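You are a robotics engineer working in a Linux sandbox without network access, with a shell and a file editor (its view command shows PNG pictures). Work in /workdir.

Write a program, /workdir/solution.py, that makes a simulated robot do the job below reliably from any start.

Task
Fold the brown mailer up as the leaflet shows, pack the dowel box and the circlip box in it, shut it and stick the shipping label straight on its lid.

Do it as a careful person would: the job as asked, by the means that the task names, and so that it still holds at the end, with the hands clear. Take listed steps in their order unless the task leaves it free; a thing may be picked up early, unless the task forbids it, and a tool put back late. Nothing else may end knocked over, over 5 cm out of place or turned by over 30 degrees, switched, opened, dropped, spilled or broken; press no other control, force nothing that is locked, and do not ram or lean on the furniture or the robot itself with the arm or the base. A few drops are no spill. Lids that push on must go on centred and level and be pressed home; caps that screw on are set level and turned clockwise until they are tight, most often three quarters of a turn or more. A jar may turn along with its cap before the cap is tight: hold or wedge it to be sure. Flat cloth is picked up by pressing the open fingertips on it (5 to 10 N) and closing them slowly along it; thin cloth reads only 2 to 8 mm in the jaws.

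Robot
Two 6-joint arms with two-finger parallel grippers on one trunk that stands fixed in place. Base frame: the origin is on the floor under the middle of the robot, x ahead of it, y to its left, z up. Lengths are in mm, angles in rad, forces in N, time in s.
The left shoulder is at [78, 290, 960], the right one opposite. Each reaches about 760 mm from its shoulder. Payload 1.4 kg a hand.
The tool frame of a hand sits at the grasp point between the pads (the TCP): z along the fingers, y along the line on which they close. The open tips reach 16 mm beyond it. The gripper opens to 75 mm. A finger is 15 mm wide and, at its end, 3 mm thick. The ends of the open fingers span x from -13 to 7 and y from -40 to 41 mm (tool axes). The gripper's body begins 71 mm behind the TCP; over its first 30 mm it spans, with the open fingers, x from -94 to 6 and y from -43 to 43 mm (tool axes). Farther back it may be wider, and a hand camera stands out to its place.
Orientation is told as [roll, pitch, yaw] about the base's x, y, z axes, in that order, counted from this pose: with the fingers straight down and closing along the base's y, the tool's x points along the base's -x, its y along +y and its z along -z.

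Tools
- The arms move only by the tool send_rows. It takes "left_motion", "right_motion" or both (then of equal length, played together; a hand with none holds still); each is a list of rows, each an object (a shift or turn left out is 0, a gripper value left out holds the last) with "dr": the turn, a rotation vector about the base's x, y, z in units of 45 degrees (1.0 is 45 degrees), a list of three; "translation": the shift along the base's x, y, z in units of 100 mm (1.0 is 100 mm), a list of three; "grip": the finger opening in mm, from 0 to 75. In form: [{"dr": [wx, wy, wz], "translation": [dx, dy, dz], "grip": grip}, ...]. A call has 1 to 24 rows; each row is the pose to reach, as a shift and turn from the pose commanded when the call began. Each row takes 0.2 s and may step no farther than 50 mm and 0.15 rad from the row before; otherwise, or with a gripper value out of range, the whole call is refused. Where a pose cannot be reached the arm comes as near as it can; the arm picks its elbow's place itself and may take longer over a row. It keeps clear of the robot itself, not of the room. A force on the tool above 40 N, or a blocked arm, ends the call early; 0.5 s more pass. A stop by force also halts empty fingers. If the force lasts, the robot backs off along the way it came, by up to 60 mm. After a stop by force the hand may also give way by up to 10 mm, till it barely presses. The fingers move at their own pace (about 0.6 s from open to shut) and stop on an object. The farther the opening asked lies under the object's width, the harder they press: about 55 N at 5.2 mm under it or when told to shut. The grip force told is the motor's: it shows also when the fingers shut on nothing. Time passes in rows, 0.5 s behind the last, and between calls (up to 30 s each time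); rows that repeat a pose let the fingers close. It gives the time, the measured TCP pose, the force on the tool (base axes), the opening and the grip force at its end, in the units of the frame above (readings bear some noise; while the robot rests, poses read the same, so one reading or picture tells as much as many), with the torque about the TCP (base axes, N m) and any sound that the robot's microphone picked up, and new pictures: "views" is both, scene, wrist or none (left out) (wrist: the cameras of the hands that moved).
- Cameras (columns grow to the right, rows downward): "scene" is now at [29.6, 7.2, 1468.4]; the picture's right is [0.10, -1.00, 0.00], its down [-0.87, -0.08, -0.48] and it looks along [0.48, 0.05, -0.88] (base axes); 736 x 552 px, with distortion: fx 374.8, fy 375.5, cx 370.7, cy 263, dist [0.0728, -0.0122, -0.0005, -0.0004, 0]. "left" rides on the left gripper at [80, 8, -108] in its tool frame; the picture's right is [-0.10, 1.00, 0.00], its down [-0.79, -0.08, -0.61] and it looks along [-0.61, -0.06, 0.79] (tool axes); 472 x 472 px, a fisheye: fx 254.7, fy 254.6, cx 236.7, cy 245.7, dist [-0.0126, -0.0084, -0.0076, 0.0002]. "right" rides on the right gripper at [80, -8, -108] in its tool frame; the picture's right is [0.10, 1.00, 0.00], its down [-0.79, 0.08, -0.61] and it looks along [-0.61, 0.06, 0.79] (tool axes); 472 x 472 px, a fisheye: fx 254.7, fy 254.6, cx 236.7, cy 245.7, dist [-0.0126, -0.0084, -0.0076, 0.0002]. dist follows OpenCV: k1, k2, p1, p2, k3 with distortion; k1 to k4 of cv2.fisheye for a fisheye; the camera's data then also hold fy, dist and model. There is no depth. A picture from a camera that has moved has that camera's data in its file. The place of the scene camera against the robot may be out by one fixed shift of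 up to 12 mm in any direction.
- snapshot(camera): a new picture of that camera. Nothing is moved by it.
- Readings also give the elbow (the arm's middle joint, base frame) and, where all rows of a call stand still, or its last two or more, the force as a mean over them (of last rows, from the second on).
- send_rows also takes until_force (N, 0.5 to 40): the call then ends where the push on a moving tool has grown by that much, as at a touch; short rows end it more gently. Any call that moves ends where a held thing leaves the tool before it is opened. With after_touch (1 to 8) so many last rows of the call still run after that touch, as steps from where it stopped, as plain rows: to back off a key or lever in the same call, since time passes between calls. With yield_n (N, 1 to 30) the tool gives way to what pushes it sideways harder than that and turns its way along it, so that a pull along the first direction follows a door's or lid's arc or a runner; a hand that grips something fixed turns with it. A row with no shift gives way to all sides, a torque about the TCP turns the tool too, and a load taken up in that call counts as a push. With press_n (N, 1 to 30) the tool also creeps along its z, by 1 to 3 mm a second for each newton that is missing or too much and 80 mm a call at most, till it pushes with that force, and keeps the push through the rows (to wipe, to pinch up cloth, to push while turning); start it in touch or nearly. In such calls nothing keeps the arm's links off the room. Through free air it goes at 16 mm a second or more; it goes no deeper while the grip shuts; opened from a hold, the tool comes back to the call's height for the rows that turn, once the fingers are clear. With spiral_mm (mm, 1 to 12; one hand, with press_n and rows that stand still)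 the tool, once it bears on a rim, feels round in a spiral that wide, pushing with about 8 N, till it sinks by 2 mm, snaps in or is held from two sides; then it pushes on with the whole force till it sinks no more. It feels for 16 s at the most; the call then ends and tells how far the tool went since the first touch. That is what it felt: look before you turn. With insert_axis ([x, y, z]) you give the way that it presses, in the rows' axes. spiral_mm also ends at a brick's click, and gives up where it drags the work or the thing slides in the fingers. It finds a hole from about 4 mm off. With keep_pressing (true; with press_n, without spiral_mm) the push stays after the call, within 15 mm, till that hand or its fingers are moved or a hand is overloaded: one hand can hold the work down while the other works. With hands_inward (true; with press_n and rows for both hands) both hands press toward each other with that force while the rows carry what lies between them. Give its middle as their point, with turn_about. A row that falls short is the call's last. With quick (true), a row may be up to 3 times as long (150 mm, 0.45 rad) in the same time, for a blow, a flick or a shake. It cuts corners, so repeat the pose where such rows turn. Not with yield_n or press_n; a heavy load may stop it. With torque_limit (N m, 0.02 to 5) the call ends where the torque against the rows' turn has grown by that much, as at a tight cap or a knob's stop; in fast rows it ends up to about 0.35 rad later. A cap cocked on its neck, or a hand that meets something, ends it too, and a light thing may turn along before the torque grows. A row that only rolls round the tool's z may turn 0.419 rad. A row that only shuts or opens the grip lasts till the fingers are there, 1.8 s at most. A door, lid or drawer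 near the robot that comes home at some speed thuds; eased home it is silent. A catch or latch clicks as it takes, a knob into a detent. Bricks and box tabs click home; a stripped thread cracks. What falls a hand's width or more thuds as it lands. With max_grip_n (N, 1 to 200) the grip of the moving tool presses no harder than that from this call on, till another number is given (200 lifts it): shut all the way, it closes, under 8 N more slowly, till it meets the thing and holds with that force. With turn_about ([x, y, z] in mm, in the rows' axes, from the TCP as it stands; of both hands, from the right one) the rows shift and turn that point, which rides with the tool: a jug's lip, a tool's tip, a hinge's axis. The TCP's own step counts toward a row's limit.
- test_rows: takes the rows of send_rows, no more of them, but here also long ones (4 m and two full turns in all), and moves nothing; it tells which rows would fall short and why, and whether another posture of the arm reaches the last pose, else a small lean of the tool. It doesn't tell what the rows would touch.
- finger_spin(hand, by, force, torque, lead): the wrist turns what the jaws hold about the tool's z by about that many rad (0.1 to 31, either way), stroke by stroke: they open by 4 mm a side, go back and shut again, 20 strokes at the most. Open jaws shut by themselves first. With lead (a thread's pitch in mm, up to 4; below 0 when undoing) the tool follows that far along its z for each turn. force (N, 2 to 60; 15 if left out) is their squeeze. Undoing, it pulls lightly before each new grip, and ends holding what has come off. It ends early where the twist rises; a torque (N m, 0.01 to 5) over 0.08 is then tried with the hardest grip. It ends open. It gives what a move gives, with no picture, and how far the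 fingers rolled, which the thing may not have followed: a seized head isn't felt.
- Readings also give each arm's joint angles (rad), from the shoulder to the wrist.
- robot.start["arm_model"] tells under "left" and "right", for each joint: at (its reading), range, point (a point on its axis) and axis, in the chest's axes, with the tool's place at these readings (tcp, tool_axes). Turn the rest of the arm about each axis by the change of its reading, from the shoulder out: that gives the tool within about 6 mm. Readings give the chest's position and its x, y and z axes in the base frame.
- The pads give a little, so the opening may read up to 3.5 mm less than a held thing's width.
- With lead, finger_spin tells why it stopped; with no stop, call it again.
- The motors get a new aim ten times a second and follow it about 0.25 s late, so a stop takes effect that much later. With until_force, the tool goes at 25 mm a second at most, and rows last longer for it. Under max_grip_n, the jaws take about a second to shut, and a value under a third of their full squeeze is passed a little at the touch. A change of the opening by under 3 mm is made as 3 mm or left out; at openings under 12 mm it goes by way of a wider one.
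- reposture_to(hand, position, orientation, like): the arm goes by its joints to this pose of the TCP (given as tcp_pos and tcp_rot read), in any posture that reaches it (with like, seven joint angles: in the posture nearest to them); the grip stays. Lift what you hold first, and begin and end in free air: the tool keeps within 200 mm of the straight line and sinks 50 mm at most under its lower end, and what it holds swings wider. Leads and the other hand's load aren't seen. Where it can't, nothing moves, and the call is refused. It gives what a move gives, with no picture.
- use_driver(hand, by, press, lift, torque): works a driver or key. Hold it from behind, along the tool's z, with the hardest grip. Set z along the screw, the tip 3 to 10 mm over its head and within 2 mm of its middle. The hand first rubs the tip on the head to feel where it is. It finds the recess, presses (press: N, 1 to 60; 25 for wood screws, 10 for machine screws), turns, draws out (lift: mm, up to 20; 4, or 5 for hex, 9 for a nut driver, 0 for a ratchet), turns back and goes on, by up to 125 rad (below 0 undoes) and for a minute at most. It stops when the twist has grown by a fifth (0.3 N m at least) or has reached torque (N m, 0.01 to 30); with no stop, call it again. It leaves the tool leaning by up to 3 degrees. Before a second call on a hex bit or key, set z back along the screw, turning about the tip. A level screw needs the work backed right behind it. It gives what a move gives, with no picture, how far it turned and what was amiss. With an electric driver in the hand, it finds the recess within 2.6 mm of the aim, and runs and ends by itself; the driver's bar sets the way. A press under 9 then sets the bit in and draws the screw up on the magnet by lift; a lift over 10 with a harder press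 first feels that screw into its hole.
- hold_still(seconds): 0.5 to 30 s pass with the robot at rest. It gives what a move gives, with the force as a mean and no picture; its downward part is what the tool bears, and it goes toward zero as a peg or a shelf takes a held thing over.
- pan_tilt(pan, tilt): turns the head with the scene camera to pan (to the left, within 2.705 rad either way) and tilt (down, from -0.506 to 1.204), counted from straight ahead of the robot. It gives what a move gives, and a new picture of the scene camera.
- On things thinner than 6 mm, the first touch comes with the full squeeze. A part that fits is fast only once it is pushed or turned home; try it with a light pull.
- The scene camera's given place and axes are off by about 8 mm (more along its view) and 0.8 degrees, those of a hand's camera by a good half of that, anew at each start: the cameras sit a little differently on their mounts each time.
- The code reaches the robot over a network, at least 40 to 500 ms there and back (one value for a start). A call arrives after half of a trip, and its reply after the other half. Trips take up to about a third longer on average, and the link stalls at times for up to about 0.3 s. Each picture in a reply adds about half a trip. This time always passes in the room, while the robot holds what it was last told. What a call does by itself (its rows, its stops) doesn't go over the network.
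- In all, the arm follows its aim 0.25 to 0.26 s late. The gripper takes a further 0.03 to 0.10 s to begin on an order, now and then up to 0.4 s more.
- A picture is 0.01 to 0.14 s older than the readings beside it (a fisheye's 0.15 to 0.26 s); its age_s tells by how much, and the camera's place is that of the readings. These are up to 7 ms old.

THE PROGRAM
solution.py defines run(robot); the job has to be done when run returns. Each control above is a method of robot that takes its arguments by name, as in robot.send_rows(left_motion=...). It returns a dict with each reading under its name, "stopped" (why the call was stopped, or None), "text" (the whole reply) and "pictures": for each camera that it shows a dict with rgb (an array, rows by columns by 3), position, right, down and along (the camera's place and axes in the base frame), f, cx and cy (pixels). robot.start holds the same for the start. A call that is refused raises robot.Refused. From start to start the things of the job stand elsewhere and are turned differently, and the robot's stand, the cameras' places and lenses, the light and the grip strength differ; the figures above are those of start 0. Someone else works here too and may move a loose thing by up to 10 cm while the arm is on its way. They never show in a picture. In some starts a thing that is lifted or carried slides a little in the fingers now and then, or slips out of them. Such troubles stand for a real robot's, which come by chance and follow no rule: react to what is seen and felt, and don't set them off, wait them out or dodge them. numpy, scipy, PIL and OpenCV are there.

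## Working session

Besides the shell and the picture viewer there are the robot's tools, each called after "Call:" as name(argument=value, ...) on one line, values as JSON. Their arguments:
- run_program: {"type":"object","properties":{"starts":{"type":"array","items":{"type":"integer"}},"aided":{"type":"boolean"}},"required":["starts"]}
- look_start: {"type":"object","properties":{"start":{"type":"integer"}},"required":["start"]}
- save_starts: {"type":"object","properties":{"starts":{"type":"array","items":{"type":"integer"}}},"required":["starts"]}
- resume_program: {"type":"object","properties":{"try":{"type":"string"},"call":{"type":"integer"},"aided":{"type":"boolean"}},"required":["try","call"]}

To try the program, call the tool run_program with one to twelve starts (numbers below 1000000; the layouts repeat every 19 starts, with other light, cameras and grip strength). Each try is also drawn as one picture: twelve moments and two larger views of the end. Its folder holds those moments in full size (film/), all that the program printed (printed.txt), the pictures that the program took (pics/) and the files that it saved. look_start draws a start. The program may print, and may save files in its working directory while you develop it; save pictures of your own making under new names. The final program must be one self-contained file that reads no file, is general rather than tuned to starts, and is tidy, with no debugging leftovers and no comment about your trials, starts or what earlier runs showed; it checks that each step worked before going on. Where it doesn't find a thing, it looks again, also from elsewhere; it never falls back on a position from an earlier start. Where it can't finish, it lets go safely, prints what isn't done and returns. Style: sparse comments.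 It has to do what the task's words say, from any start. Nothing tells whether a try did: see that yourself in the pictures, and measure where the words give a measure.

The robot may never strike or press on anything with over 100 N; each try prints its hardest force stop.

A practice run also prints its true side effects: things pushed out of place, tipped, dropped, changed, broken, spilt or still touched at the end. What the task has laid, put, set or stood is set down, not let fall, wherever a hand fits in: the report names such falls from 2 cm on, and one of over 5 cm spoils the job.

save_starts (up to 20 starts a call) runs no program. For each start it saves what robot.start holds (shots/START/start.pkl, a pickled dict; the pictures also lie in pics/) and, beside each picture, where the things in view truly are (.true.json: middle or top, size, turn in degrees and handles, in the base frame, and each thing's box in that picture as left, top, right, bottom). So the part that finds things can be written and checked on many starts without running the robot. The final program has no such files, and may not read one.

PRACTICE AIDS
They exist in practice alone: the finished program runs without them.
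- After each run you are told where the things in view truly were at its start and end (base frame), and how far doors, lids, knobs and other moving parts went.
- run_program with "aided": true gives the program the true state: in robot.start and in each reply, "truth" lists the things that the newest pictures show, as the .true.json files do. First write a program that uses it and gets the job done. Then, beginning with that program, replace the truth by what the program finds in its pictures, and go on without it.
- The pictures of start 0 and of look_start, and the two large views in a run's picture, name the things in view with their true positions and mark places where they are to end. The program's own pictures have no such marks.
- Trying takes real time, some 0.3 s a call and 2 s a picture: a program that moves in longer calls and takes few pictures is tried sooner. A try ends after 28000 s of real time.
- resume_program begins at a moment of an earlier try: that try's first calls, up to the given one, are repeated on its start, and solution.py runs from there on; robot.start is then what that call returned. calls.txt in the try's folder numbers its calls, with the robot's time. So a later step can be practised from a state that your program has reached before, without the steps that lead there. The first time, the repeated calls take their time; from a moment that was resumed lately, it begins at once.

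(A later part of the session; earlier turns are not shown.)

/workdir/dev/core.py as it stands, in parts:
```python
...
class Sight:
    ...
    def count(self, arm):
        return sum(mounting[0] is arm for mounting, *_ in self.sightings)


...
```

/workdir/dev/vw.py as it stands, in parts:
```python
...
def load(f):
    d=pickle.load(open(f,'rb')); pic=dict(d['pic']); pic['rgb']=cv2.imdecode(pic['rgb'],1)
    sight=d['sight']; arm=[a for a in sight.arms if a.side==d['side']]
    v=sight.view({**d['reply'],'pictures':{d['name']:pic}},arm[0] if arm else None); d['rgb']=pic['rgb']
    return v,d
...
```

```bash
cd /workdir; sed -n 331,600p src/i_job.py; cat dev/wrap.py
```

```text
        self.fold({'front': 89, ('front ear', RIGHT): -42, ('front ear', LEFT): -42})
        self.look({'back': 5})
        expect(self.pinch(side, REGRIP_FRONT), 'the front wall does not stand')
        self.hold_front(side, 88)
        self.hand_over(side)

    def raise_back(self):
        side = -self.first
        self.carry(back_stage(self.first), 88)
        self.travel(side, REACH_LID[0], 120)
        self.move(side, REACH_LID[1:], wait=1)
        expect(self.pinch(side, PINCH_LID), 'the lid could not be gripped')
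        self.move(side, BACK_OVER, wait=1)
        self.body.dwell(6)
        self.move(side, BACK_BACK)
        self.rest(side)
        self.fold({'back': 82, 'lid': -30, ('back ear', RIGHT): -13, ('back ear', LEFT): -13})
        self.look({'back': 8, 'lid': 8})

    def fold_ear(self, side, ear):
        end = EARS[ear]
        for _ in range(3):
            near, push, leave = ear_paths(end, self.mailer.folds['back' if end > 0 else 'front'])
            self.travel(side, near[0])
            self.move(side, near[1:] + push, wait=1)
            self.body.dwell(3)
            self.move(side, leave)
            self.rest(side)
            self.look({'back': 8, 'lid': 6}, choices=[{(ear, side): angle} for angle in range(90, -50, -15)])
            if self.mailer.folds[ear, side] > 65:
                return
        raise Unfinished(f'a {ear} could not be folded in')

    def fold_ears(self):
        self.carry(ear_stage(), 88)
        for side in (-self.first, self.first):
            if side in self.body.holds:
                self.take_front(-side, 88)
            for ear in EARS:
                self.fold_ear(side, ear)

    def raise_side(self, side):
        for _ in range(4):
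            if self.hook(side, SIDE_HOOK):
                self.move(side, CURL, wait=1)
                if self.pinch(side, [PINCH_SIDE]):
                    self.move(side, RAISE_SIDE, wait=1)
                    self.move(side, LEAVE_SIDE + BEHIND_SIDE[:1])
                    self.fold(side_folds(side, 44, 8, 5))
                    self.look({'back': 5, 'lid': 5})
                    return
            self.rest(side)
            self.look()
        raise Unfinished('a side wall could not be lifted')

    def roll_side(self, side):
        """Tells whether the inner wall went down inside."""
        self.move(side, BEHIND_SIDE + ROLL_OVER, wait=1)
        for path in (ROLL_DOWN[:2], ROLL_DOWN[2:]):
            self.move(side, path, wait=1)
            if self.lag(side, path[-1])[2] > 13:
                self.move(side, [ROLL_OVER[-1].but(35 * UP, force=TCP, pace=20)])
                return False
        return True

    def seat_side(self, side):
        """Tells whether the tabs clicked; at the end the hand's body bears on the wall's top."""
        clicks = self.body.clicks
        for start in (SWING_SIDE, [], SQUEEZE_SIDE, [], SQUEEZE_SIDE):
            self.move(side, start + SEAT_SIDE)
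            if self.body.clicks > clicks:
                break
        self.move(side, OFF_SIDE)
        return self.body.clicks > clicks

    def latch_side(self, side):
        locked = {**side_folds(side), **ear_folds(90, [side])}
        sprung = [side_folds(side, 50, 38, inner) for inner in (15, 40, 68)]
        for _ in range(4):
            self.renew_hold(-side)
            self.fold({'back': 91, 'lid': -27})
            stands = self.mailer.folds['outer', side] > 75
            self.travel(side, OFF_SIDE[-1] if stands else BEHIND_SIDE[0], 95)
            if stands:
                self.move(side, OFF_SIDE[2:3])
            clicked = (stands or self.roll_side(side)) and self.seat_side(side)
            self.rest(side)
            self.look({'back': 5, 'lid': 5}, choices=[locked, *sprung])
            if clicked and self.mailer.folds['outer', side] > 75:
                self.fold({**locked, 'front': 89, 'back': 91})
                return
        raise Unfinished('an inner wall did not lock')

    def first_side(self):
        side = -self.first
        self.carry(side_stage(side, True), 88)
        self.take_lid(-side, -25, 12)
        self.raise_side(side)
        self.latch_side(side)

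    def second_side(self):
        side = self.first
        self.take_front(-side, 93)
        self.carry(side_stage(side, False), 93)
        self.raise_side(side)
        self.latch_side(side)

    def pack(self):
        self.carry(self.label_grasp[-1], 93)
        for side in SIDES:
            self.release(side)
            self.rest(side)
        self.look({'lid': 8})
        for name, (_, _, place) in BOXES.items():
            for _ in range(3):
                self.body.travel({RIGHT: PARKED.placed(FACING)})
                self.boxes[name] = self.find_box(name, self.view())
                self.pick_box(name)
                self.look({'lid': 8})
                T = self.mailer.frame
                if self.put_box(name, T @ planar(place, CARD), 86, 7, apply(T, BESIDE)):
                    break
            else:
                raise Unfinished(f'the {name} kept slipping')
            del self.boxes[name]
        self.rest(RIGHT)
        self.look()

    # ---- the lid

    def fold_wing(self, side):
        grip, (near, sweep) = WING_GRIPS[side], WINGS[side]
        for _ in range(3):
            self.travel(side, near[0], 130)
            self.move(side, near[1:])
            self.move(side, sweep)
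            if self.pinch(side, [grip.way(0, grip=0, pace=6)], TWO_LAYERS):
                self.hold(side, grip.hold(0, 18 if grip.flip > 0 else 12), grip.leave(0))
                self.fold({('wing', side): 172})
                return
            self.move(side, grip.leave(0))
            self.look()
        raise Unfinished('a wing of the lid could not be folded')

    def fold_wings(self):
        self.take_lid(LEFT, 0, 18)
        self.fold_wing(RIGHT)
        self.release(LEFT)
        self.move(LEFT, [Way((200, 20, 190), hand(yaw, 0)) for yaw in (60, 0, -40)])
        self.look()
        self.fold_wing(LEFT)
        self.release(RIGHT)
        self.fold({('wing', RIGHT): 104})
        self.look()

    def shut_lid(self):
        body = self.body
        self.move(RIGHT, REACH_TUCK)
        body.move({RIGHT: self.placed(RIGHT, SWEEP_TUCK)}, share=0.55)
        turning = [WING_GRIPS[LEFT].hold(lean, 10) for lean in HALF_SHUT]
        body.move({RIGHT: self.placed(RIGHT, STEER_HALF), LEFT: self.placed(LEFT, turning)}, wait=1)
        del body.holds[LEFT]
        self.move(LEFT, LEAVE_HALF)
        self.move(LEFT, [Way((190, 40, 150), hand(yaw, 0, roll), grip=0) for yaw, roll in ((-60, 25), (0, 20), (50, 5))]
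                  + REACH_BACK)
        self.fold({'lid': 41, 'tuck': 114, ('wing', LEFT): 103})
        self.look()
        stop = BACKSTOP.but(force=(0, -3, 0))
        body.move({RIGHT: self.placed(RIGHT, STEER_DOWN + TUCK_IN),
                   LEFT: self.placed(LEFT, [stop] * len(STEER_DOWN) + [BACKSTOP] * len(TUCK_IN))}, wait=1)
        body.move({RIGHT: self.placed(RIGHT, OFF_LID),
                   LEFT: self.placed(LEFT, [BACKSTOP.but((20, 20, 10), pace=25), BACKSTOP.but((190, 11, 68), pace=25)])})
        self.fold({'lid': 84, 'tuck': 96})
        self.press(RIGHT, PRESS_LID, 90)
        self.release(RIGHT)
        self.rest(RIGHT)
        self.fold({'lid': 90, 'tuck': 88})
        self.look({'lid': 8})

    # ---- the label

    def take_label(self):
        body, (heading, slope, *_) = self.body, self.label_grasp
        self.park()
        self.label = self.find_label(self.view())
        ways = [way.placed(self.label.frame) for way in taking_label(heading, slope)]
        body.travel({LEFT: ways[0]}, TABLE + 165)
        body.move({LEFT: ways[1:2]}, wait=1)
        self.view(LEFT)
        body.move({LEFT: ways[2:3]}, wait=1)
        body.move({LEFT: ways[3:4]}, wait=3)
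        body.move({LEFT: ways[4:]}, wait=1)
        self.view(LEFT), self.view()

    def stick_label(self):
        body, (heading, _, slope, _) = self.body, self.label_grasp
        T = self.mailer.frame
        lay = [laying(angle, heading, slope).placed(T) for angle in (43, 35, 25, 15, 5)]
        body.travel({LEFT: lay[0].but(25 * UP)}, TABLE + 160)
        body.dwell(0.5)
        self.view(LEFT), self.view(), self.view(RIGHT)
        body.move({LEFT: lay}, wait=1)
        self.view()
        self.press(RIGHT, dab(0, 25))
        backward = T[:3, :3] @ rz(heading) @ (0, -1, 0)
        body.move({LEFT: [lay[-1].but(grip=8)]}, wait=3, share=0)
        body.move({LEFT: [lay[-1].but(15 * backward + 2 * UP, pace=5), lay[-1].but(45 * backward + 10 * UP, pace=5),
                          lay[-1].but(45 * backward + 60 * UP, pace=30)]}, share=0)
        body.travel({LEFT: PARKED.placed(FACING, LEFT)}, TABLE + 150)
        for x, y in ((0, 0), (-18, -28), (18, -28), (18, 28), (-18, 28)):
            self.release(RIGHT)
            self.press(RIGHT, dab(x, y), 75)
        self.release(RIGHT)
        self.park()
        self.view()

    def let_go(self):
        """Opens the hands where they are and lifts them away."""
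        body = self.body
        body.holds.clear()
        for side in SIDES:
            here = Way(apply(body.pose(side), TIP), body.pose(side)[:3, :3], grip=min(body.gap(side) + 25, 75), pace=15)
            body.move({side: [here]}, wait=2)
            body.move({side: [here.but(body.pose(side)[:3, 2] * -40), here.but(body.pose(side)[:3, 2] * -40 + 60 * UP)]})

    def steps(self):
        return [('finding the things', self.survey), ('making room', self.clear_table),
                ('bringing the mailer within reach', self.drag_blank), ('the front wall', self.raise_front),
                ('the back wall', self.raise_back), ('the ears', self.fold_ears), ('one side', self.first_side),
                ('the other side', self.second_side), ('packing', self.pack), ('the wings', self.fold_wings),
                ('shutting the lid', self.shut_lid), ('taking the label', self.take_label),
                ('sticking the label on', self.stick_label)]


def run(robot):
    job = Job(robot)
    steps = job.steps()
    for done, (_, step) in enumerate(steps):
        try:
            step()
        except (Unfinished, robot.Refused) as trouble:
            print(f'Stopped because {trouble}. Not done: ' + ', '.join(name for name, _ in steps[done:]) + '.')
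            with suppress(Unfinished, robot.Refused):
                job.let_go()
            return
    print('The mailer is folded, packed, shut and labelled.')
# development wrapper: logs, truth comparison, state pickles for resuming
import sys,os,glob,pickle,time,inspect,json,types
import numpy as np, cv2
here=os.path.dirname(os.path.abspath(__file__))
import core
from core import *
np.set_printoptions(precision=0,suppress=True,linewidth=200)
CFG=json.load(open('/workdir/dev/cfg.json'))
class S: n=0; A={}; M=None; things={}; out=None; job=None; t0=time.time()
def log(*a):
    print(S.n,*a,file=S.out,flush=True)
def short(n): return ''.join(w[0] for w in n.split()[2:]) if n.count(' ')>2 else 'lid'
def where():
    return '/'.join(f.function for f in inspect.stack(0)[::-1] if f.filename.endswith('core.py') and f.function not in('move','send','call','<lambda>','<listcomp>','<dictcomp>'))[-46:]
def truth_line():
    o=''
    if S.M is not None: o+='M%.0f,%.0f,%.0f'%tuple(S.M[:3])+(' z%.0f t%s'%tuple(S.M[3:]) if S.M[3]>742.5 else '')
    ch={k:v for k,v in S.A.items() if abs(v-S.P.get(k,0))>CFG.get('step',2.5)}; S.P.update(ch)
    return o+' '+' '.join(f'{k}={v:.0f}' for k,v in ch.items())
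S.P={}
_call=Body.call
def call(self,control,**k):
    r=_call(self,control,**k); S.n+=1
    pickle.dump((S.n,control,{**{a:b for a,b in r.items() if a!='arm_model'},'pictures':{c:{**p,'rgb':cv2.imencode('.png',np.asarray(p['rgb']))[1]} for c,p in r['pictures'].items()}}),S.rep); S.rep.flush()
    print(S.n,*key(r),file=S.keys,flush=True)
    for t in r.get('truth',[]):
        if 'now' in t: S.A[short(t['name'])]=t['now']
        elif t['name']=='brown mailer': S.M=(*t['centre'][:2],t['yaw'],t['centre'][2],t['tilt'])
        elif 'centre' in t: S.things[t['name']]=t
    odd=[l for l in r['text'].split('\n') if l and not l.startswith(('time_s','left_','right_','chest','head','stops so far','left joints','right joints'))]
    if odd and control in('send_rows','hold_still'): log('!!',' | '.join(odd)[:230])
    return r
Body.call=call
_move=Body.move
def move(self,paths,wait=0,share=0.7):
    try: _move(self,paths,wait,share)
    finally:
        w=where(); o=w
        if not w.endswith('travel'):
            R=S.job.mailer.frame[:3,:3] if S.job.mailer else np.eye(3)
            for side,p in paths.items():
                P=apply(inverse(S.job.mailer.frame),p[-1].point)
                o+=f" {'R' if side>0 else 'L'}{P} lag{R.T@self.lag(side,p[-1])} f{R.T@self.reading(side,'force')} g{self.gap(side):.1f}"
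            log(o,truth_line())
Body.move=move
_view=Job.view
def view(self,side=None):
    v=_view(self,side); name=self.body.arms[side].name if side else 'scene'
    pic=dict(v.lens); pic['rgb']=cv2.imencode('.png',np.asarray(pic['rgb']))[1]
    r={k:x for k,x in self.body.reply.items() if k not in('pictures','arm_model')}
    pickle.dump(dict(pic=pic,name=name,reply=r,side=side,sight=self.sight,mailer=self.mailer,A=dict(S.A),M=S.M,things=dict(S.things),where=where()),open(f'v{S.n:03d}{name[0]}.pkl','wb'))
    return v
Job.view=view
NAMES={'front':'fw','back':'bw','lid':'lid','tuck':'tf'}
for s,c in((1,'r'),(-1,'l')): NAMES.update({('outer',s):c+'ow',('top',s):c+'wt',('inner',s):c+'iw',('front ear',s):c+'fe',('back ear',s):c+'be',('wing',s):c+'lw'})
_fit=core.fit_shape
def fit(views,shape,doubts=(),reach=14):
    m,share=_fit(views,shape,doubts,reach); o=f'  fit {shape.ink} {m.place} share {share:.2f}'
    if shape.ink=='card' and S.M is not None:
        e=wrapped(m.place-S.M[:3]); o+=' err %.1f,%.1f,%.1f '%tuple(e)+' '.join(f'{NAMES[k]}={m.folds[k]:.0f}({S.A.get(NAMES[k],0):.0f})' for k in dict(doubts))
    for n,ink in(('dowel box','green'),('circlip box','blue'),('shipping label','paper')):
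        if shape.ink==ink and n in S.things:
            t=S.things[n]; c=m.frame[:3,3]; o+=' err %.1f,%.1f,%.1f'%(c[0]-t['centre'][0],c[1]-t['centre'][1],wrapped(np.degrees(np.arctan2(m.frame[1,0],m.frame[0,0]))-t['yaw'],180))
    log(o,f'[{len(views)}]'); return m,share
core.fit_shape=fit
_look=Job.look
def look(self,*a,**k):
    if CFG.get('wrist') and not getattr(S,'dry',0):
        for side in self.body.holds: self.view(side)
    _look(self,*a,**k)
Job.look=look
def key(r): return np.r_[r['left_joint angles'],r['right_joint angles'],r['time_s']*.001]
class Proxy:
    def __init__(s,robot,replies): s.robot,s.replies,s.Refused=robot,replies,robot.Refused
    def __getattr__(s,name):
        def f(**k):
            if s.replies:
                n,c,r=s.replies.pop(0); assert c==name,(n,c,name)
                if not s.replies: log('-- live from here')
                return {**r,'pictures':{c:{**p,'rgb':cv2.imdecode(p['rgb'],1)} for c,p in r['pictures'].items()}}
            return getattr(s.robot,name)(**k)
        return f
def stream(f):
    with open(f,'rb') as h:
        while True:
            try: yield pickle.load(h)
            except EOFError: return
def variant():
    for k in range(99):
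        try: os.mkdir(f'/tmp/variant/{k}'); return k
        except FileExistsError: pass
def run(robot):
    S.out=open('log.txt','w'); S.rep=open('replies.pkl','wb'); S.keys=open('keys.txt','w'); job=S.job=Job(robot); begin=0
    if CFG.get('patch'): exec(open(CFG['patch']).read(),globals())
    if robot.start['time_s']>0:
        best=(9,None,0); want=key(robot.start)
        for d in sorted(glob.glob('/workdir/runs/*'))[::-1][:40]:
            cand=[(abs(np.loadtxt(f)-want).max(),d,pickle.load(open(f[:-3]+'pkl','rb'))['n']) for f in glob.glob(d+'/state*.key') if abs(np.loadtxt(f)-want).max()<1e-3]
            if os.path.exists(d+'/keys.txt') and os.path.getsize(d+'/keys.txt'):
                K=np.loadtxt(d+'/keys.txt',ndmin=2); e=abs(K[:,1:]-want).max(1); cand.append((e.min(),d,int(K[e.argmin(),0])))
            for c in cand:
                if c[0]<best[0]-1e-7: best=c
        _,d,n=best
        st=max((s for s in (pickle.load(open(f,'rb')) for f in sorted(glob.glob(d+'/state*.pkl'))) if s['n']<=n),key=lambda s:(s['n'],s['step']))
        robot=Proxy(robot,[x for x in stream(d+'/replies.pkl') if st['n']<x[0]<=n] if n>st['n'] else [])
        job=S.job=st['job']; job.body.robot=robot; begin=st['step']; S.n=st['n']; S.A,S.M,S.things=st['truth']
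        log('restored',best); globals().get('restored',lambda job:None)(job)
    for i,(name,step) in list(enumerate(job.steps()))[begin:CFG.get('until',99)]:
        job.body.robot=None; rep=job.body.reply; job.body.reply={**rep,'pictures':{}}
        pickle.dump(dict(job=job,step=i,n=S.n,truth=(S.A,S.M,S.things)),open(f'state{i:02d}.pkl','wb')); np.savetxt(f'state{i:02d}.key',key(rep)); job.body.robot=robot
        log('==',i,name,'t=%.0f real=%.0f'%(rep['time_s'],time.time()-S.t0))
        try: step()
        except (Unfinished,robot.Refused) as e:
            log('FAILED',e); print('FAILED',i,name,e,'call',S.n)
            if not getattr(S,'dry',0):
                for side in (None,1,-1): job.view(side)
            return
    log('== end',' '.join(f'{k}={v:.0f}' for k,v in S.A.items()),{k:(t['centre'],t['yaw'],t['tilt']) for k,t in S.things.items()},'t=%.0f real=%.0f'%(job.body.reply['time_s'],time.time()-S.t0)); print('end')
```

```bash
cd /workdir; sed -i "s/{k:(t\['centre'\],t\['yaw'\],t\['tilt'\]) for k,t in S.things.items()}/{k:(t['centre'],t.get('yaw'),t.get('tilt')) for k,t in S.things.items() if 'lead' not in k}/" dev/wrap.py; ls runs/093_start2 | head -80; awk '/== 8/,0' runs/093_start2/log.txt | cut -c1-200
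```

```text
calls.txt
film
film.png
keys.txt
log.txt
pics
printed.txt
replies.pkl
solution.py
state00.key
state00.pkl
state01.key
state01.pkl
state02.key
state02.pkl
state03.key
state03.pkl
state04.key
state04.pkl
state05.key
state05.pkl
state06.key
state06.pkl
state07.key
state07.pkl
state08.key
state08.pkl
state09.key
state09.pkl
state10.key
state10.pkl
state11.key
state11.pkl
state12.key
state12.pkl
v003s.pkl
v006r.pkl
v007l.pkl
v010r.pkl
v011l.pkl
v014r.pkl
v015l.pkl
v018r.pkl
v019l.pkl
v022r.pkl
v023l.pkl
v026r.pkl
v036s.pkl
v040s.pkl
v041s.pkl
v044r.pkl
v045l.pkl
v048r.pkl
v049l.pkl
v054s.pkl
v064s.pkl
v071s.pkl
v076s.pkl
v085s.pkl
v089s.pkl
v096s.pkl
v102s.pkl
v109s.pkl
v115s.pkl
v121s.pkl
v125s.pkl
v134s.pkl
v143s.pkl
v156s.pkl
v163s.pkl
v167s.pkl
v177s.pkl
v189s.pkl
v193s.pkl
v198s.pkl
v200s.pkl
v203r.pkl
v207s.pkl
v214s.pkl
v217r.pkl
189 == 8 packing t=441 real=629
191 pack/carry L[-47. -29.  42.] lag[-2.  3. -1.] f[ 1. -0. -0.] g2.5 M403,-6,-93 
192 pack/carry L[-45. -32.  42.] lag[-4.  5. -2.] f[-1.  1. -0.] g2.5 M405,-6,-93 
193   fit card [409. -13. -94.] share 0.70 err 4.2,-6.9,-0.5  [1]
194 pack/carry/renew_hold L[-52. -52.  42.] lag[-4.  0. -3.] f[ 0. -1. 12.] g2.5 M405,-6,-93 
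196 pack/release L[-52. -52.  87.] lag[-1. -2. -5.] f[-0. -1. -2.] g27.5 M404,-7,-94 
198   fit card [409. -13. -95.] share 0.97 err 5.1,-6.0,-0.9 lid=-26(-24) [1]
200   fit green [ 577. -281.   48.] share 0.96 err 0.6,-7.9,1.7 [1]
203   fit green [ 576. -283.  226.] share 1.00 err -0.2,-9.9,-0.4 [1]
204 pack/pick_box R[260. 185.   6.] lag[-1. -1.  2.] f[0. 0. 0.] g71.8 M404,-7,-94 
205 pack/pick_box R[260. 185.   4.] lag[-1. -1.  3.] f[ 0. -1.  1.] g49.0 M404,-7,-94 
206 pack/pick_box R[260. 185.  46.] lag[ 0. -5. -9.] f[-0.  1. -1.] g49.0 M404,-7,-94 
207   fit card [409. -13. -95.] share 0.96 err 5.1,-6.0,-0.9 lid=-26(-24) [1]
209 pack/put_box R[27. -1. 95.] lag[ 4. -6. -4.] f[ 2. -0. -1.] g49.0 M404,-7,-94 
210 pack/put_box R[24.  3.  9.] lag[ 2. -4.  4.] f[ 2. -2.  4.] g49.0 M404,-7,-94 
211 pack/put_box R[24.  3.  9.] lag[ 0. -3.  0.] f[0. 0. 0.] g57.0 M404,-7,-94 
212 pack/put_box R[24.  3. 95.] lag[ 1. -3. -6.] f[ 0.  0. -1.] g57.0 M404,-7,-94 
214   fit blue [ 373. -340.   23.] share 0.73 err -0.9,-4.6,3.9 [1]
217   fit blue [ 373. -342.  199.] share 1.00 err -1.0,-6.6,-0.4 [1]
218 pack/pick_box R[333. -14.   7.] lag[-1. -1. -1.] f[ 0.  1. -0.] g67.0 M404,-7,-94 
219 pack/pick_box R[334. -13.   7.] lag[-1. -3. -2.] f[-1. -1.  0.] g44.1 M404,-7,-94 
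220 pack/pick_box R[333. -14.  47.] lag[-1. -5. -6.] f[-1. -1. -1.] g44.1 M404,-7,-94 
221   fit card [409. -13. -95.] share 0.96 err 5.2,-6.0,-0.9 lid=-26(-24) [1]
223 pack/put_box R[-33.  -1.  96.] lag[ 2. -4. -4.] f[ 1. -1. -2.] g44.1 M404,-7,-94 
224 pack/put_box R[-35.   2.  10.] lag[ 3. -5. -1.] f[ 1. -1.  2.] g44.1 M404,-7,-94 
225 pack/put_box R[-35.   2.  10.] lag[-0. -2. -0.] f[ 0. -1.  1.] g52.1 M404,-7,-94 
226 pack/put_box R[-35.   2.  96.] lag[ 2. -3. -8.] f[-1.  1. -1.] g52.1 M404,-7,-94 
228   fit card [409. -13. -95.] share 0.96 err 5.1,-5.9,-0.9  [1]
228 == 9 the wings t=510 real=688
230 fold_wings/take_lid L[-62.  72. 117.] lag[-2.  0. -2.] f[ 0.  3. -1.] g67.5 M404,-7,-94 
231 fold_wings/take_lid/pinch L[-62.  72. 117.] lag[-1. -4. -1.] f[-1. -0.  1.] g2.2 M412,-7,-95 lid=-6
232 fold_wings/take_lid/hold/renew_hold L[-37.  54.  62.] lag[-6.  2. -9.] f[-0.  1. 16.] g2.1 M411,-7,-95 lid=0
233   fit card [416. -13. -96.] share 0.83 err 4.7,-5.8,-0.8  [1]
235 fold_wings/fold_wing R[116.  76. 118.] lag[ 3. -1. -1.] f[-1.  1.  0.] g60.1 M411,-7,-95 
236 fold_wings/fold_wing R[ 51.  38. 118.] lag[ 7. -5. -4.] f[ 3. -3.  0.] g18.3 M411,-7,-95 rlw=151
237 fold_wings/fold_wing/pinch R[ 51.  52. 118.] lag[ 7. -4. -5.] f[ 3. -2.  1.] g5.5 M411,-7,-95 rlw=172
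238 fold_wings/fold_wing/hold/renew_hold R[31. 54. 62.] lag[ 11.  -8. -11.] f[ 3.  0. 19.] g5.4 M411,-7,-95 
239 fold_wings/release L[-165.   44.  160.] lag[-1. -2.  0.] f[ 1. -2.  0.] g60.1 M411,-7,-95 
240 fold_wings L[-200.   20.  190.] lag[-1. -1. -4.] f[-0.  1.  0.] g60.1 M411,-6,-95 
241   fit card [416. -13. -96.] share 0.88 err 4.7,-6.5,-1.0  [1]
243 fold_wings/fold_wing L[-116.   76.  128.] lag[-2. -2. -5.] f[-1.  2. -0.] g60.1 M411,-6,-96 
244 fold_wings/fold_wing L[-51.  38. 128.] lag[-11.  -1.  -2.] f[-2. -3. -0.] g17.6 M411,-6,-95 llw=138
245 fold_wings/fold_wing/pinch L[-51.  52. 128.] lag[-11.  -2.  -3.] f[-5. -2.  0.] g3.7 M410,-6,-95 llw=172
246 fold_wings/fold_wing/hold/renew_hold L[-31.  54.  62.] lag[-13.  -4.  -6.] f[-5.  1. 14.] g3.6 M410,-6,-95 
247 fold_wings/release R[165.  42. 158.] lag[-0. -3. -6.] f[-1. -1. -1.] g60.4 M412,-9,-93 rlw=102
248   fit card [417. -15. -94.] share 0.96 err 5.2,-5.8,-0.9  [1]
248 == 10 shutting the lid t=561 real=744
249 shut_lid R[ 15.  72. 203.] lag[ 2. -3. -1.] f[ 0. -2.  1.] g68.4 M412,-9,-93 
250 shut_lid R[ 15.  23. 145.] lag[ 6. -3. -1.] f[2. 2. 8.] g36.9 M414,-10,-92 z748 t7 lid=13 tf=116
251 shut_lid R[ 15.   8. 116.] lag[ 5. -1. -1.] f[ 1. -0.  2.] g35.8 L[-31.  54.  62.] lag[-9. -4. -7.] f[-3. -1. 12.] g3.5 M416,-12,-90 lid=44
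252 shut_lid L[-165.   19.  146.] lag[-0. -2. -4.] f[-0. -1. -1.] g23.0 M417,-12,-91 llw=108
254 shut_lid L[ 0. 79. 42.] lag[-1. -1.  5.] f[ 0.  1. -0.] g0.0 M418,-12,-91 
255   fit card [423. -18. -91.] share 0.96 err 4.7,-5.6,-0.3  [1]
256 !! stopped in row 10 (right hand): the held thing left the tool; the commanded pose is now the measured one
257 shut_lid R[  8. -25.  75.] lag[ 4. 10.  6.] f[0. 1. 3.] g49.8 L[ 0. 59. 42.] lag[-4. -2. -2.] f[ 0. -0.  0.] g0.0 M413,-10,-92 lid=72 llw=103 tf=102
258 shut_lid R[  8. -11. 110.] lag[ 2.  0. -0.] f[ 0. -1.  0.] g49.6 L[-190.   70.  110.] lag[ 2. -4. -6.] f[ 0. -0. -1.] g0.0 M412,-10,-92 
260 shut_lid/press/press R[  8. -31.  64.] lag[ 2. -2. -4.] f[-1. -1.  5.] g0.0 M412,-10,-92 lid=91 tf=88
261 shut_lid/press/press R[  8. -31.  57.] lag[ 2. -3.  0.] f[ 1. -0. 15.] g0.0 M412,-10,-92 
262 shut_lid/release R[  8. -31.  92.] lag[ 2. -0. -4.] f[ 0. -0. -2.] g0.0 M412,-10,-92 
264   fit card [417. -17. -93.] share 0.93 err 4.6,-6.5,-0.8 lid=88(91) [1]
264 == 11 taking the label t=604 real=783
266   fit paper [513. 397. -97.] share 0.99 err 10.8,-6.6,-1.2 [1]
268 take_label L[-422.   21.   83.] lag[ 1. -6. -1.] f[ 0. -1.  1.] g30.6 M412,-10,-92 
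270 take_label L[-420.   49.   75.] lag[ 1. -4.  2.] f[-0. -1.  0.] g30.6 M412,-10,-92 
271 take_label L[-420.   49.   75.] lag[ 2. -2.  5.] f[-0. -1. -0.] g0.3 M412,-10,-92 
272 take_label L[-424.   -4.  135.] lag[-2. -2. -1.] f[ 1.  1. -0.] g0.2 M412,-10,-92 
274 == 12 sticking the label on t=623 real=795
280 stick_label L[ 20. -25.  69.] lag[ 1. -1.  2.] f[-2. -1.  1.] g0.3 M412,-10,-92 
283 stick_label/press/press R[20. 25. 63.] lag[2. 2. 1.] f[1. 0. 4.] g0.0 M412,-10,-92 
284 stick_label/press/press R[20. 25. 63.] lag[ 3.  2. -1.] f[ 1. -0.  8.] g0.0 M412,-10,-92 
285 stick_label L[ 20. -25.  69.] lag[ 1. -1.  4.] f[-0.  1.  1.] g8.5 M412,-10,-92 
286 stick_label L[ 28. -69. 129.] lag[-1. -3. -6.] f[-0. -1. -1.] g8.5 M412,-10,-92 
288 stick_label/release R[20. 25. 91.] lag[ 3. -0. -7.] f[ 1. -1. -0.] g0.0 M412,-10,-92 
290 stick_label/press/press R[20.  0. 63.] lag[ 3.  1. -2.] f[ 1. -2.  5.] g0.0 M412,-10,-92 
291 stick_label/press/press R[20.  0. 65.] lag[ 4.  1. -4.] f[1. 0. 7.] g0.0 M412,-10,-92 
292 stick_label/release R[20.  0. 91.] lag[ 3.  1. -5.] f[0. 0. 0.] g0.0 M412,-10,-92 
294 stick_label/press/press R[  2. -28.  63.] lag[ 2.  1. -2.] f[-0.  1.  4.] g0.0 M412,-10,-92 
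295 stick_label/press/press R[  2. -28.  61.] lag[ 3.  1. -1.] f[1. 1. 9.] g0.0 M412,-10,-92 
296 stick_label/release R[  2. -28.  91.] lag[ 2.  0. -6.] f[-0.  0. -0.] g0.0 M412,-10,-92 
298 stick_label/press/press R[ 38. -28.  63.] lag[ 4. -2. -3.] f[-0. -1.  4.] g0.0 M412,-10,-92 
299 stick_label/press/press R[ 38. -28.  63.] lag[ 3. -1. -3.] f[ 1. -1.  7.] g0.0 M412,-10,-92 
300 stick_label/release R[ 38. -28.  91.] lag[ 2. -1. -6.] f[ 1. -2. -0.] g0.0 M412,-10,-92 
302 stick_label/press/press R[38. 28. 63.] lag[ 1.  1. -1.] f[-0.  1.  4.] g0.0 M412,-10,-92 
303 stick_label/press/press R[38. 28. 63.] lag[ 1.  1. -2.] f[-0.  1.  8.] g0.0 M412,-10,-92 
304 stick_label/release R[38. 28. 91.] lag[ 2. -1. -8.] f[-1.  2.  0.] g0.0 M412,-10,-92 
306 stick_label/press/press R[ 2. 28. 63.] lag[ 3.  2. -1.] f[ 0. -0.  6.] g0.0 M412,-10,-92 
307 stick_label/press/press R[ 2. 28. 69.] lag[ 3.  2. -7.] f[-0.  1.  6.] g0.0 M412,-10,-92 
308 stick_label/release R[ 2. 28. 91.] lag[ 4.  1. -7.] f[-0. -1. -1.] g0.0 M412,-10,-92 
```

```bash
cd /workdir; tail -5 runs/093_start2/printed.txt; ls runs/093_start2/film runs/093_start2/pics | head -40; python - <<'E'
import pickle,sys
def stream(f):
    with open(f,'rb') as h:
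        while True:
            try: yield pickle.load(h)
            except EOFError: return
R=list(stream('runs/093_start2/replies.pkl'))
n,c,r=R[-1]
print(n,c)
for t in r['truth']: print(t)
E
```

```text
  File "/workdir/dev/wrap.py", line 118, in run
    log('== end',' '.join(f'{k}={v:.0f}' for k,v in S.A.items()),{k:(t['centre'],t['yaw'],t['tilt']) for k,t in S.things.items()},'t=%.0f real=%.0f'%(job.body.reply['time_s'],time.time()-S.t0)); print('end')
                                                                                 ~^^^^^^^
KeyError: 'yaw'
runs/093_start2/film:
00_0s.png
01_56s.png
02_116s.png
03_163s.png
04_257s.png
05_341s.png
06_405s.png
07_456s.png
08_521s.png
09_604s.png
10_668s.png
11_683s.png

runs/093_start2/pics:
000_left.json
000_left.png
000_right.json
000_right.png
000_scene.json
000_scene.png
002_scene.json
002_scene.png
003_scene.json
003_scene.png
007_right.json
007_right.png
008_left.json
008_left.png
012_right.json
012_right.png
013_left.json
013_left.png
016_right.json
016_right.png
017_left.json
017_left.png
021_right.json
021_right.png
022_left.json
310 snapshot
{'name': 'shipping label', 'centre': [410.0, -27.0, 802.0], 'size': [60.0, 80.0, 0.0], 'yaw': -90.0, 'tilt': 3, 'foot_top_z': [800.0, 805.0]}
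{'name': 'lead boot', 'centre': [349.0, 545.0, 749.0], 'size': [18.0, 18.0, 49.0], 'yaw': -90.0, 'tilt': 90, 'foot_top_z': [740.0, 758.0]}
{'name': 'lead boot', 'centre': [349.0, 600.0, 749.0], 'size': [18.0, 18.0, 49.0], 'yaw': -90.0, 'tilt': 90, 'foot_top_z': [740.0, 758.0]}
{'name': 'lead boot', 'centre': [349.0, 655.0, 749.0], 'size': [18.0, 18.0, 49.0], 'yaw': -90.0, 'tilt': 90, 'foot_top_z': [740.0, 758.0]}
{'name': 'ignition lead', 'centre': [500.0, 539.0, 745.0], 'corners': [[628.0, 545.0, 749.0], [372.0, 545.0, 749.0], [372.0, 545.0, 749.0], [628.0, 545.0, 749.0]], 'top_z': 749.0}
{'name': 'label feeder', 'centre': [545.0, 399.0, 777.0], 'size': [120.0, 118.0, 75.0], 'yaw': -96.0, 'tilt': 0, 'foot_top_z': [740.0, 815.0]}
{'name': 'ignition lead', 'centre': [500.0, 594.0, 745.0], 'corners': [[628.0, 600.0, 749.0], [372.0, 600.0, 749.0], [372.0, 600.0, 749.0], [628.0, 600.0, 749.0]], 'top_z': 749.0}
{'name': 'brown mailer right wall top', 'centre': [406.0, -95.0, 802.0], 'moves': 'turns', 'axis': [-1.0, 0.05, 0.0], 'pivot': [406.0, -98.0, 802.0], 'now': 91.9, 'shut_open': [90.0, 0.0]}
{'name': 'ignition lead', 'centre': [500.0, 649.0, 745.0], 'corners': [[628.0, 655.0, 749.0], [372.0, 655.0, 749.0], [372.0, 655.0, 749.0], [628.0, 655.0, 749.0]], 'top_z': 749.0}
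{'name': 'brown mailer right outer wall', 'centre': [406.0, -98.0, 772.0], 'moves': 'turns', 'axis': [-1.0, 0.05, 0.0], 'pivot': [406.0, -98.0, 741.0], 'now': 89.6, 'shut_open': [90.0, 0.0]}
{'name': 'brown mailer right inner wall', 'centre': [406.0, -91.0, 772.0], 'handles': [[406.0, -91.0, 750.0]], 'moves': 'turns', 'axis': [-1.0, 0.05, 0.0], 'pivot': [406.0, -92.0, 802.0], 'now': 87.5, 'shut_open': [90.0, 0.0]}
```

View /workdir/runs/093_start2/film.png

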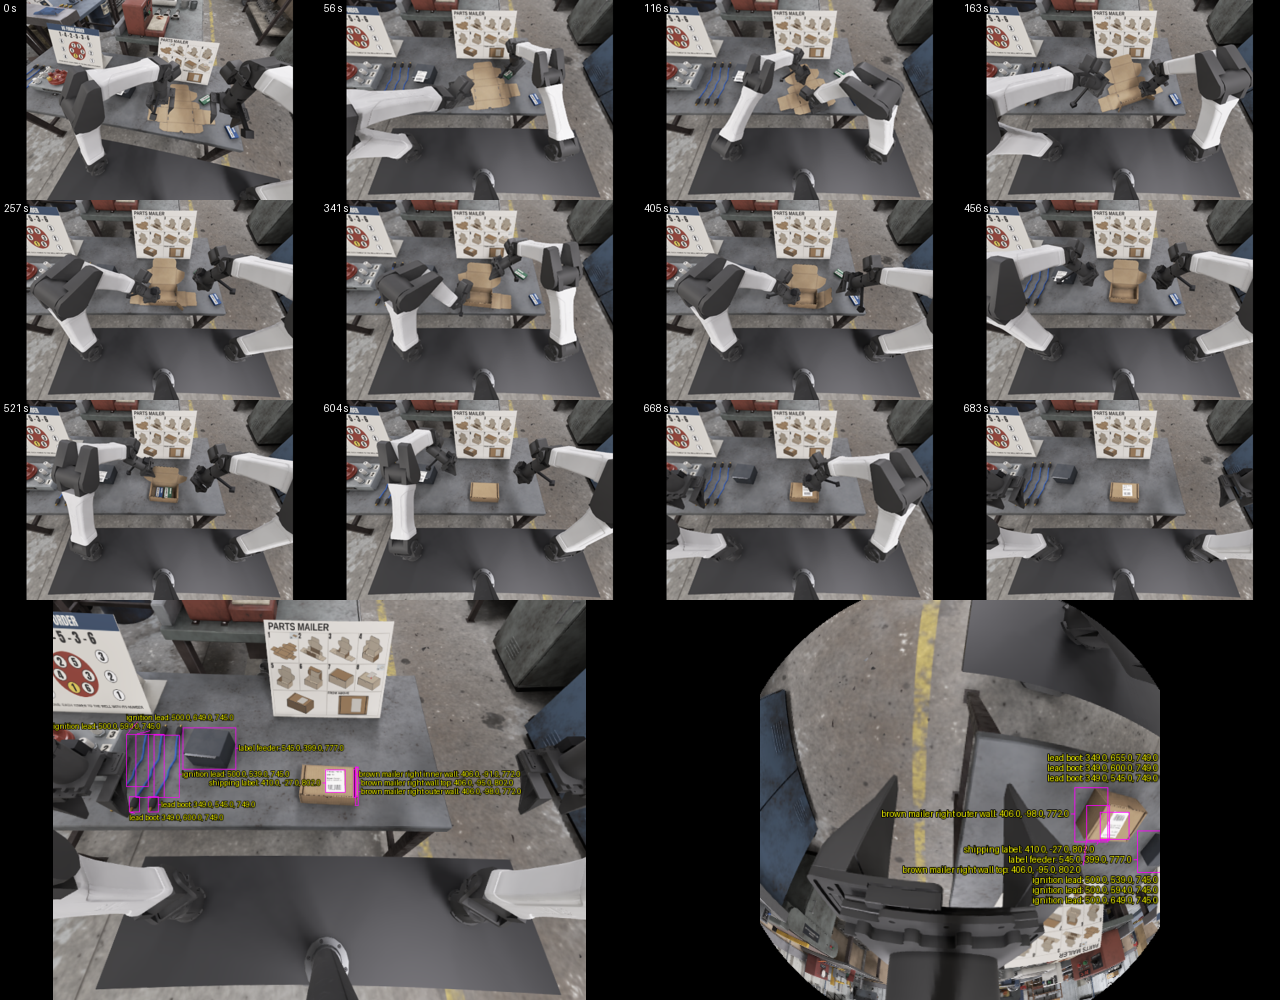

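```bash
cd /workdir; cat dev/vw.py; cat > dev/verdict.py <<'E'
import pickle,sys,glob,numpy as np
def stream(f):
    with open(f,'rb') as h:
        while True:
            try: yield pickle.load(h)
            except EOFError: return
def short(n): return ''.join(w[0] for w in n.split()[2:]) if n.count(' ')>2 else 'lid'
for pat in sys.argv[1:]:
  for d in sorted(glob.glob('/workdir/runs/'+pat+'*')):
    A={};T={};M=None;t=0
    for n,c,r in stream(d+'/replies.pkl'):
        t=r['time_s']
        for x in r.get('truth',[]):
            if 'now' in x: A[short(x['name'])]=x['now']
            elif x['name']=='brown mailer': M=x
            elif 'yaw' in x and M: T[x['name']]=(x,M,n)
    if M is None: print(d,'no truth'); continue
    o=d.split('/')[-1]+f' n={n} t={t:.0f} '+' '.join(f'{k}={v:.0f}' for k,v in sorted(A.items()))
    for k in('dowel box','circlip box','shipping label'):
        if k in T:
            x,m,n=T[k]; a=np.radians(m['yaw']); dx,dy=np.subtract(x['centre'][:2],m['centre'][:2])
            o+=f"\n    {k}@{n} X{dx*np.cos(a)+dy*np.sin(a):.0f} Y{-dx*np.sin(a)+dy*np.cos(a):.0f} z{x['centre'][2]:.0f} yaw{(x['yaw']-m['yaw']+90)%180-90:.0f} tilt{x['tilt']} {x['foot_top_z']}"
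    print(o)
E
python dev/verdict.py 093; for r in 2 9 13 7 11; do ls runs/093_start$r/v*s.pkl | tail -1; done
```

```text
import sys; sys.path.insert(0,'/workdir/dev')
import pickle,glob,numpy as np,cv2,copy
from core import *
np.set_printoptions(precision=1,suppress=True,linewidth=200)
NAMES={'front':'fw','back':'bw','lid':'lid','tuck':'tf'}
for s,c in((1,'r'),(-1,'l')): NAMES.update({('outer',s):c+'ow',('top',s):c+'wt',('inner',s):c+'iw',('front ear',s):c+'fe',('back ear',s):c+'be',('wing',s):c+'lw'})
def load(f):
    d=pickle.load(open(f,'rb')); pic=dict(d['pic']); pic['rgb']=cv2.imdecode(pic['rgb'],1)
    sight=d['sight']; arm=[a for a in sight.arms if a.side==d['side']]
    v=sight.view({**d['reply'],'pictures':{d['name']:pic}},arm[0] if arm else None); d['rgb']=pic['rgb']
    return v,d
def draw(v,d,shapes=(),zoom=1,crop=None):
    im=cv2.resize(d['rgb'][...,::-1].copy(),None,fx=zoom,fy=zoom,interpolation=cv2.INTER_CUBIC)
    for sh in shapes:
        for o in sh.outlines(1): cv2.polylines(im,[np.round(((v.project(o)+.5)*zoom-.5)*8).astype(np.int32)],True,(0,0,255),1,cv2.LINE_AA,3)
    if crop: x0,y0,x1,y1=[int(c*zoom) for c in crop]; im=im[y0:y1,x0:x1]
    return im
if __name__=='__main__':
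    # vw.py out zoom file[:x0,y0,x1,y1][+] ...
    ims=[]
    for a in sys.argv[3:]:
        plus=a.endswith('+'); a=a.rstrip('+'); f,*c=a.split(':'); v,d=load(glob.glob('/workdir/runs/'+f+'*')[0])
        ims.append(draw(v,d,[d['mailer']] if plus else [],float(sys.argv[2]),list(map(int,c[0].split(','))) if c else None))
    h=max(i.shape[0] for i in ims); cv2.imwrite(sys.argv[1],np.hstack([np.pad(i,((0,h-i.shape[0]),(0,4),(0,0))) for i in ims]))
093_start0 n=162 t=382 bw=88 fw=89 lbe=89 lfe=91 lid=-22 liw=-0 llw=0 low=0 lwt=0 rbe=90 rfe=90 riw=110 rlw=-1 row=90 rwt=70 tf=0
    dowel box@162 X254 Y174 z748 yaw-18 tilt0 [740.0, 757.0]
    circlip box@162 X327 Y55 z749 yaw84 tilt0 [740.0, 758.0]
    shipping label@162 X-331 Y183 z815 yaw24 tilt0 [815.0, 816.0]
093_start11 n=318 t=684 bw=91 fw=90 lbe=90 lfe=90 lid=52 liw=88 llw=103 low=90 lwt=92 rbe=90 rfe=90 riw=87 rlw=103 row=90 rwt=92 tf=10
    dowel box@318 X30 Y4 z751 yaw-88 tilt0 [743.0, 760.0]
    circlip box@318 X-34 Y-1 z752 yaw-90 tilt0 [743.0, 761.0]
    shipping label@318 X13 Y12 z834 yaw0 tilt36 [810.0, 858.0]
093_start13 n=355 t=902 bw=91 fw=89 lbe=90 lfe=90 lid=92 liw=94 llw=103 low=90 lwt=85 rbe=90 rfe=90 riw=91 rlw=103 row=90 rwt=88 tf=88
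    dowel box@306 X28 Y2 z751 yaw88 tilt0 [743.0, 760.0]
    circlip box@321 X-32 Y-1 z752 yaw89 tilt0 [743.0, 761.0]
    shipping label@355 X18 Y1 z802 yaw2 tilt3 [800.0, 804.0]
093_start2 n=310 t=683 bw=91 fw=89 lbe=90 lfe=90 lid=91 liw=89 llw=103 low=90 lwt=90 rbe=90 rfe=90 riw=88 rlw=102 row=90 rwt=92 tf=88
    dowel box@263 X27 Y8 z751 yaw-90 tilt0 [743.0, 760.0]
    circlip box@278 X-32 Y7 z752 yaw89 tilt0 [743.0, 761.0]
    shipping label@310 X17 Y-1 z802 yaw2 tilt3 [800.0, 805.0]
093_start7 n=321 t=743 bw=91 fw=89 lbe=90 lfe=90 lid=92 liw=98 llw=103 low=90 lwt=81 rbe=90 rfe=90 riw=93 rlw=103 row=90 rwt=86 tf=88
    dowel box@274 X30 Y1 z751 yaw-90 tilt0 [743.0, 760.0]
    circlip box@289 X-32 Y5 z752 yaw89 tilt0 [743.0, 761.0]
    shipping label@321 X16 Y2 z802 yaw1 tilt3 [800.0, 804.0]
093_start9 n=329 t=786 bw=91 fw=89 lbe=90 lfe=90 lid=91 liw=96 llw=103 low=90 lwt=84 rbe=90 rfe=90 riw=96 rlw=103 row=90 rwt=84 tf=88
    dowel box@280 X28 Y2 z751 yaw-90 tilt0 [743.0, 760.0]
    circlip box@295 X-31 Y5 z752 yaw89 tilt0 [743.0, 761.0]
    shipping label@329 X20 Y3 z802 yaw2 tilt3 [800.0, 804.0]
runs/093_start2/v310s.pkl
runs/093_start9/v329s.pkl
runs/093_start13/v355s.pkl
runs/093_start7/v321s.pkl
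runs/093_start11/v318s.pkl
```

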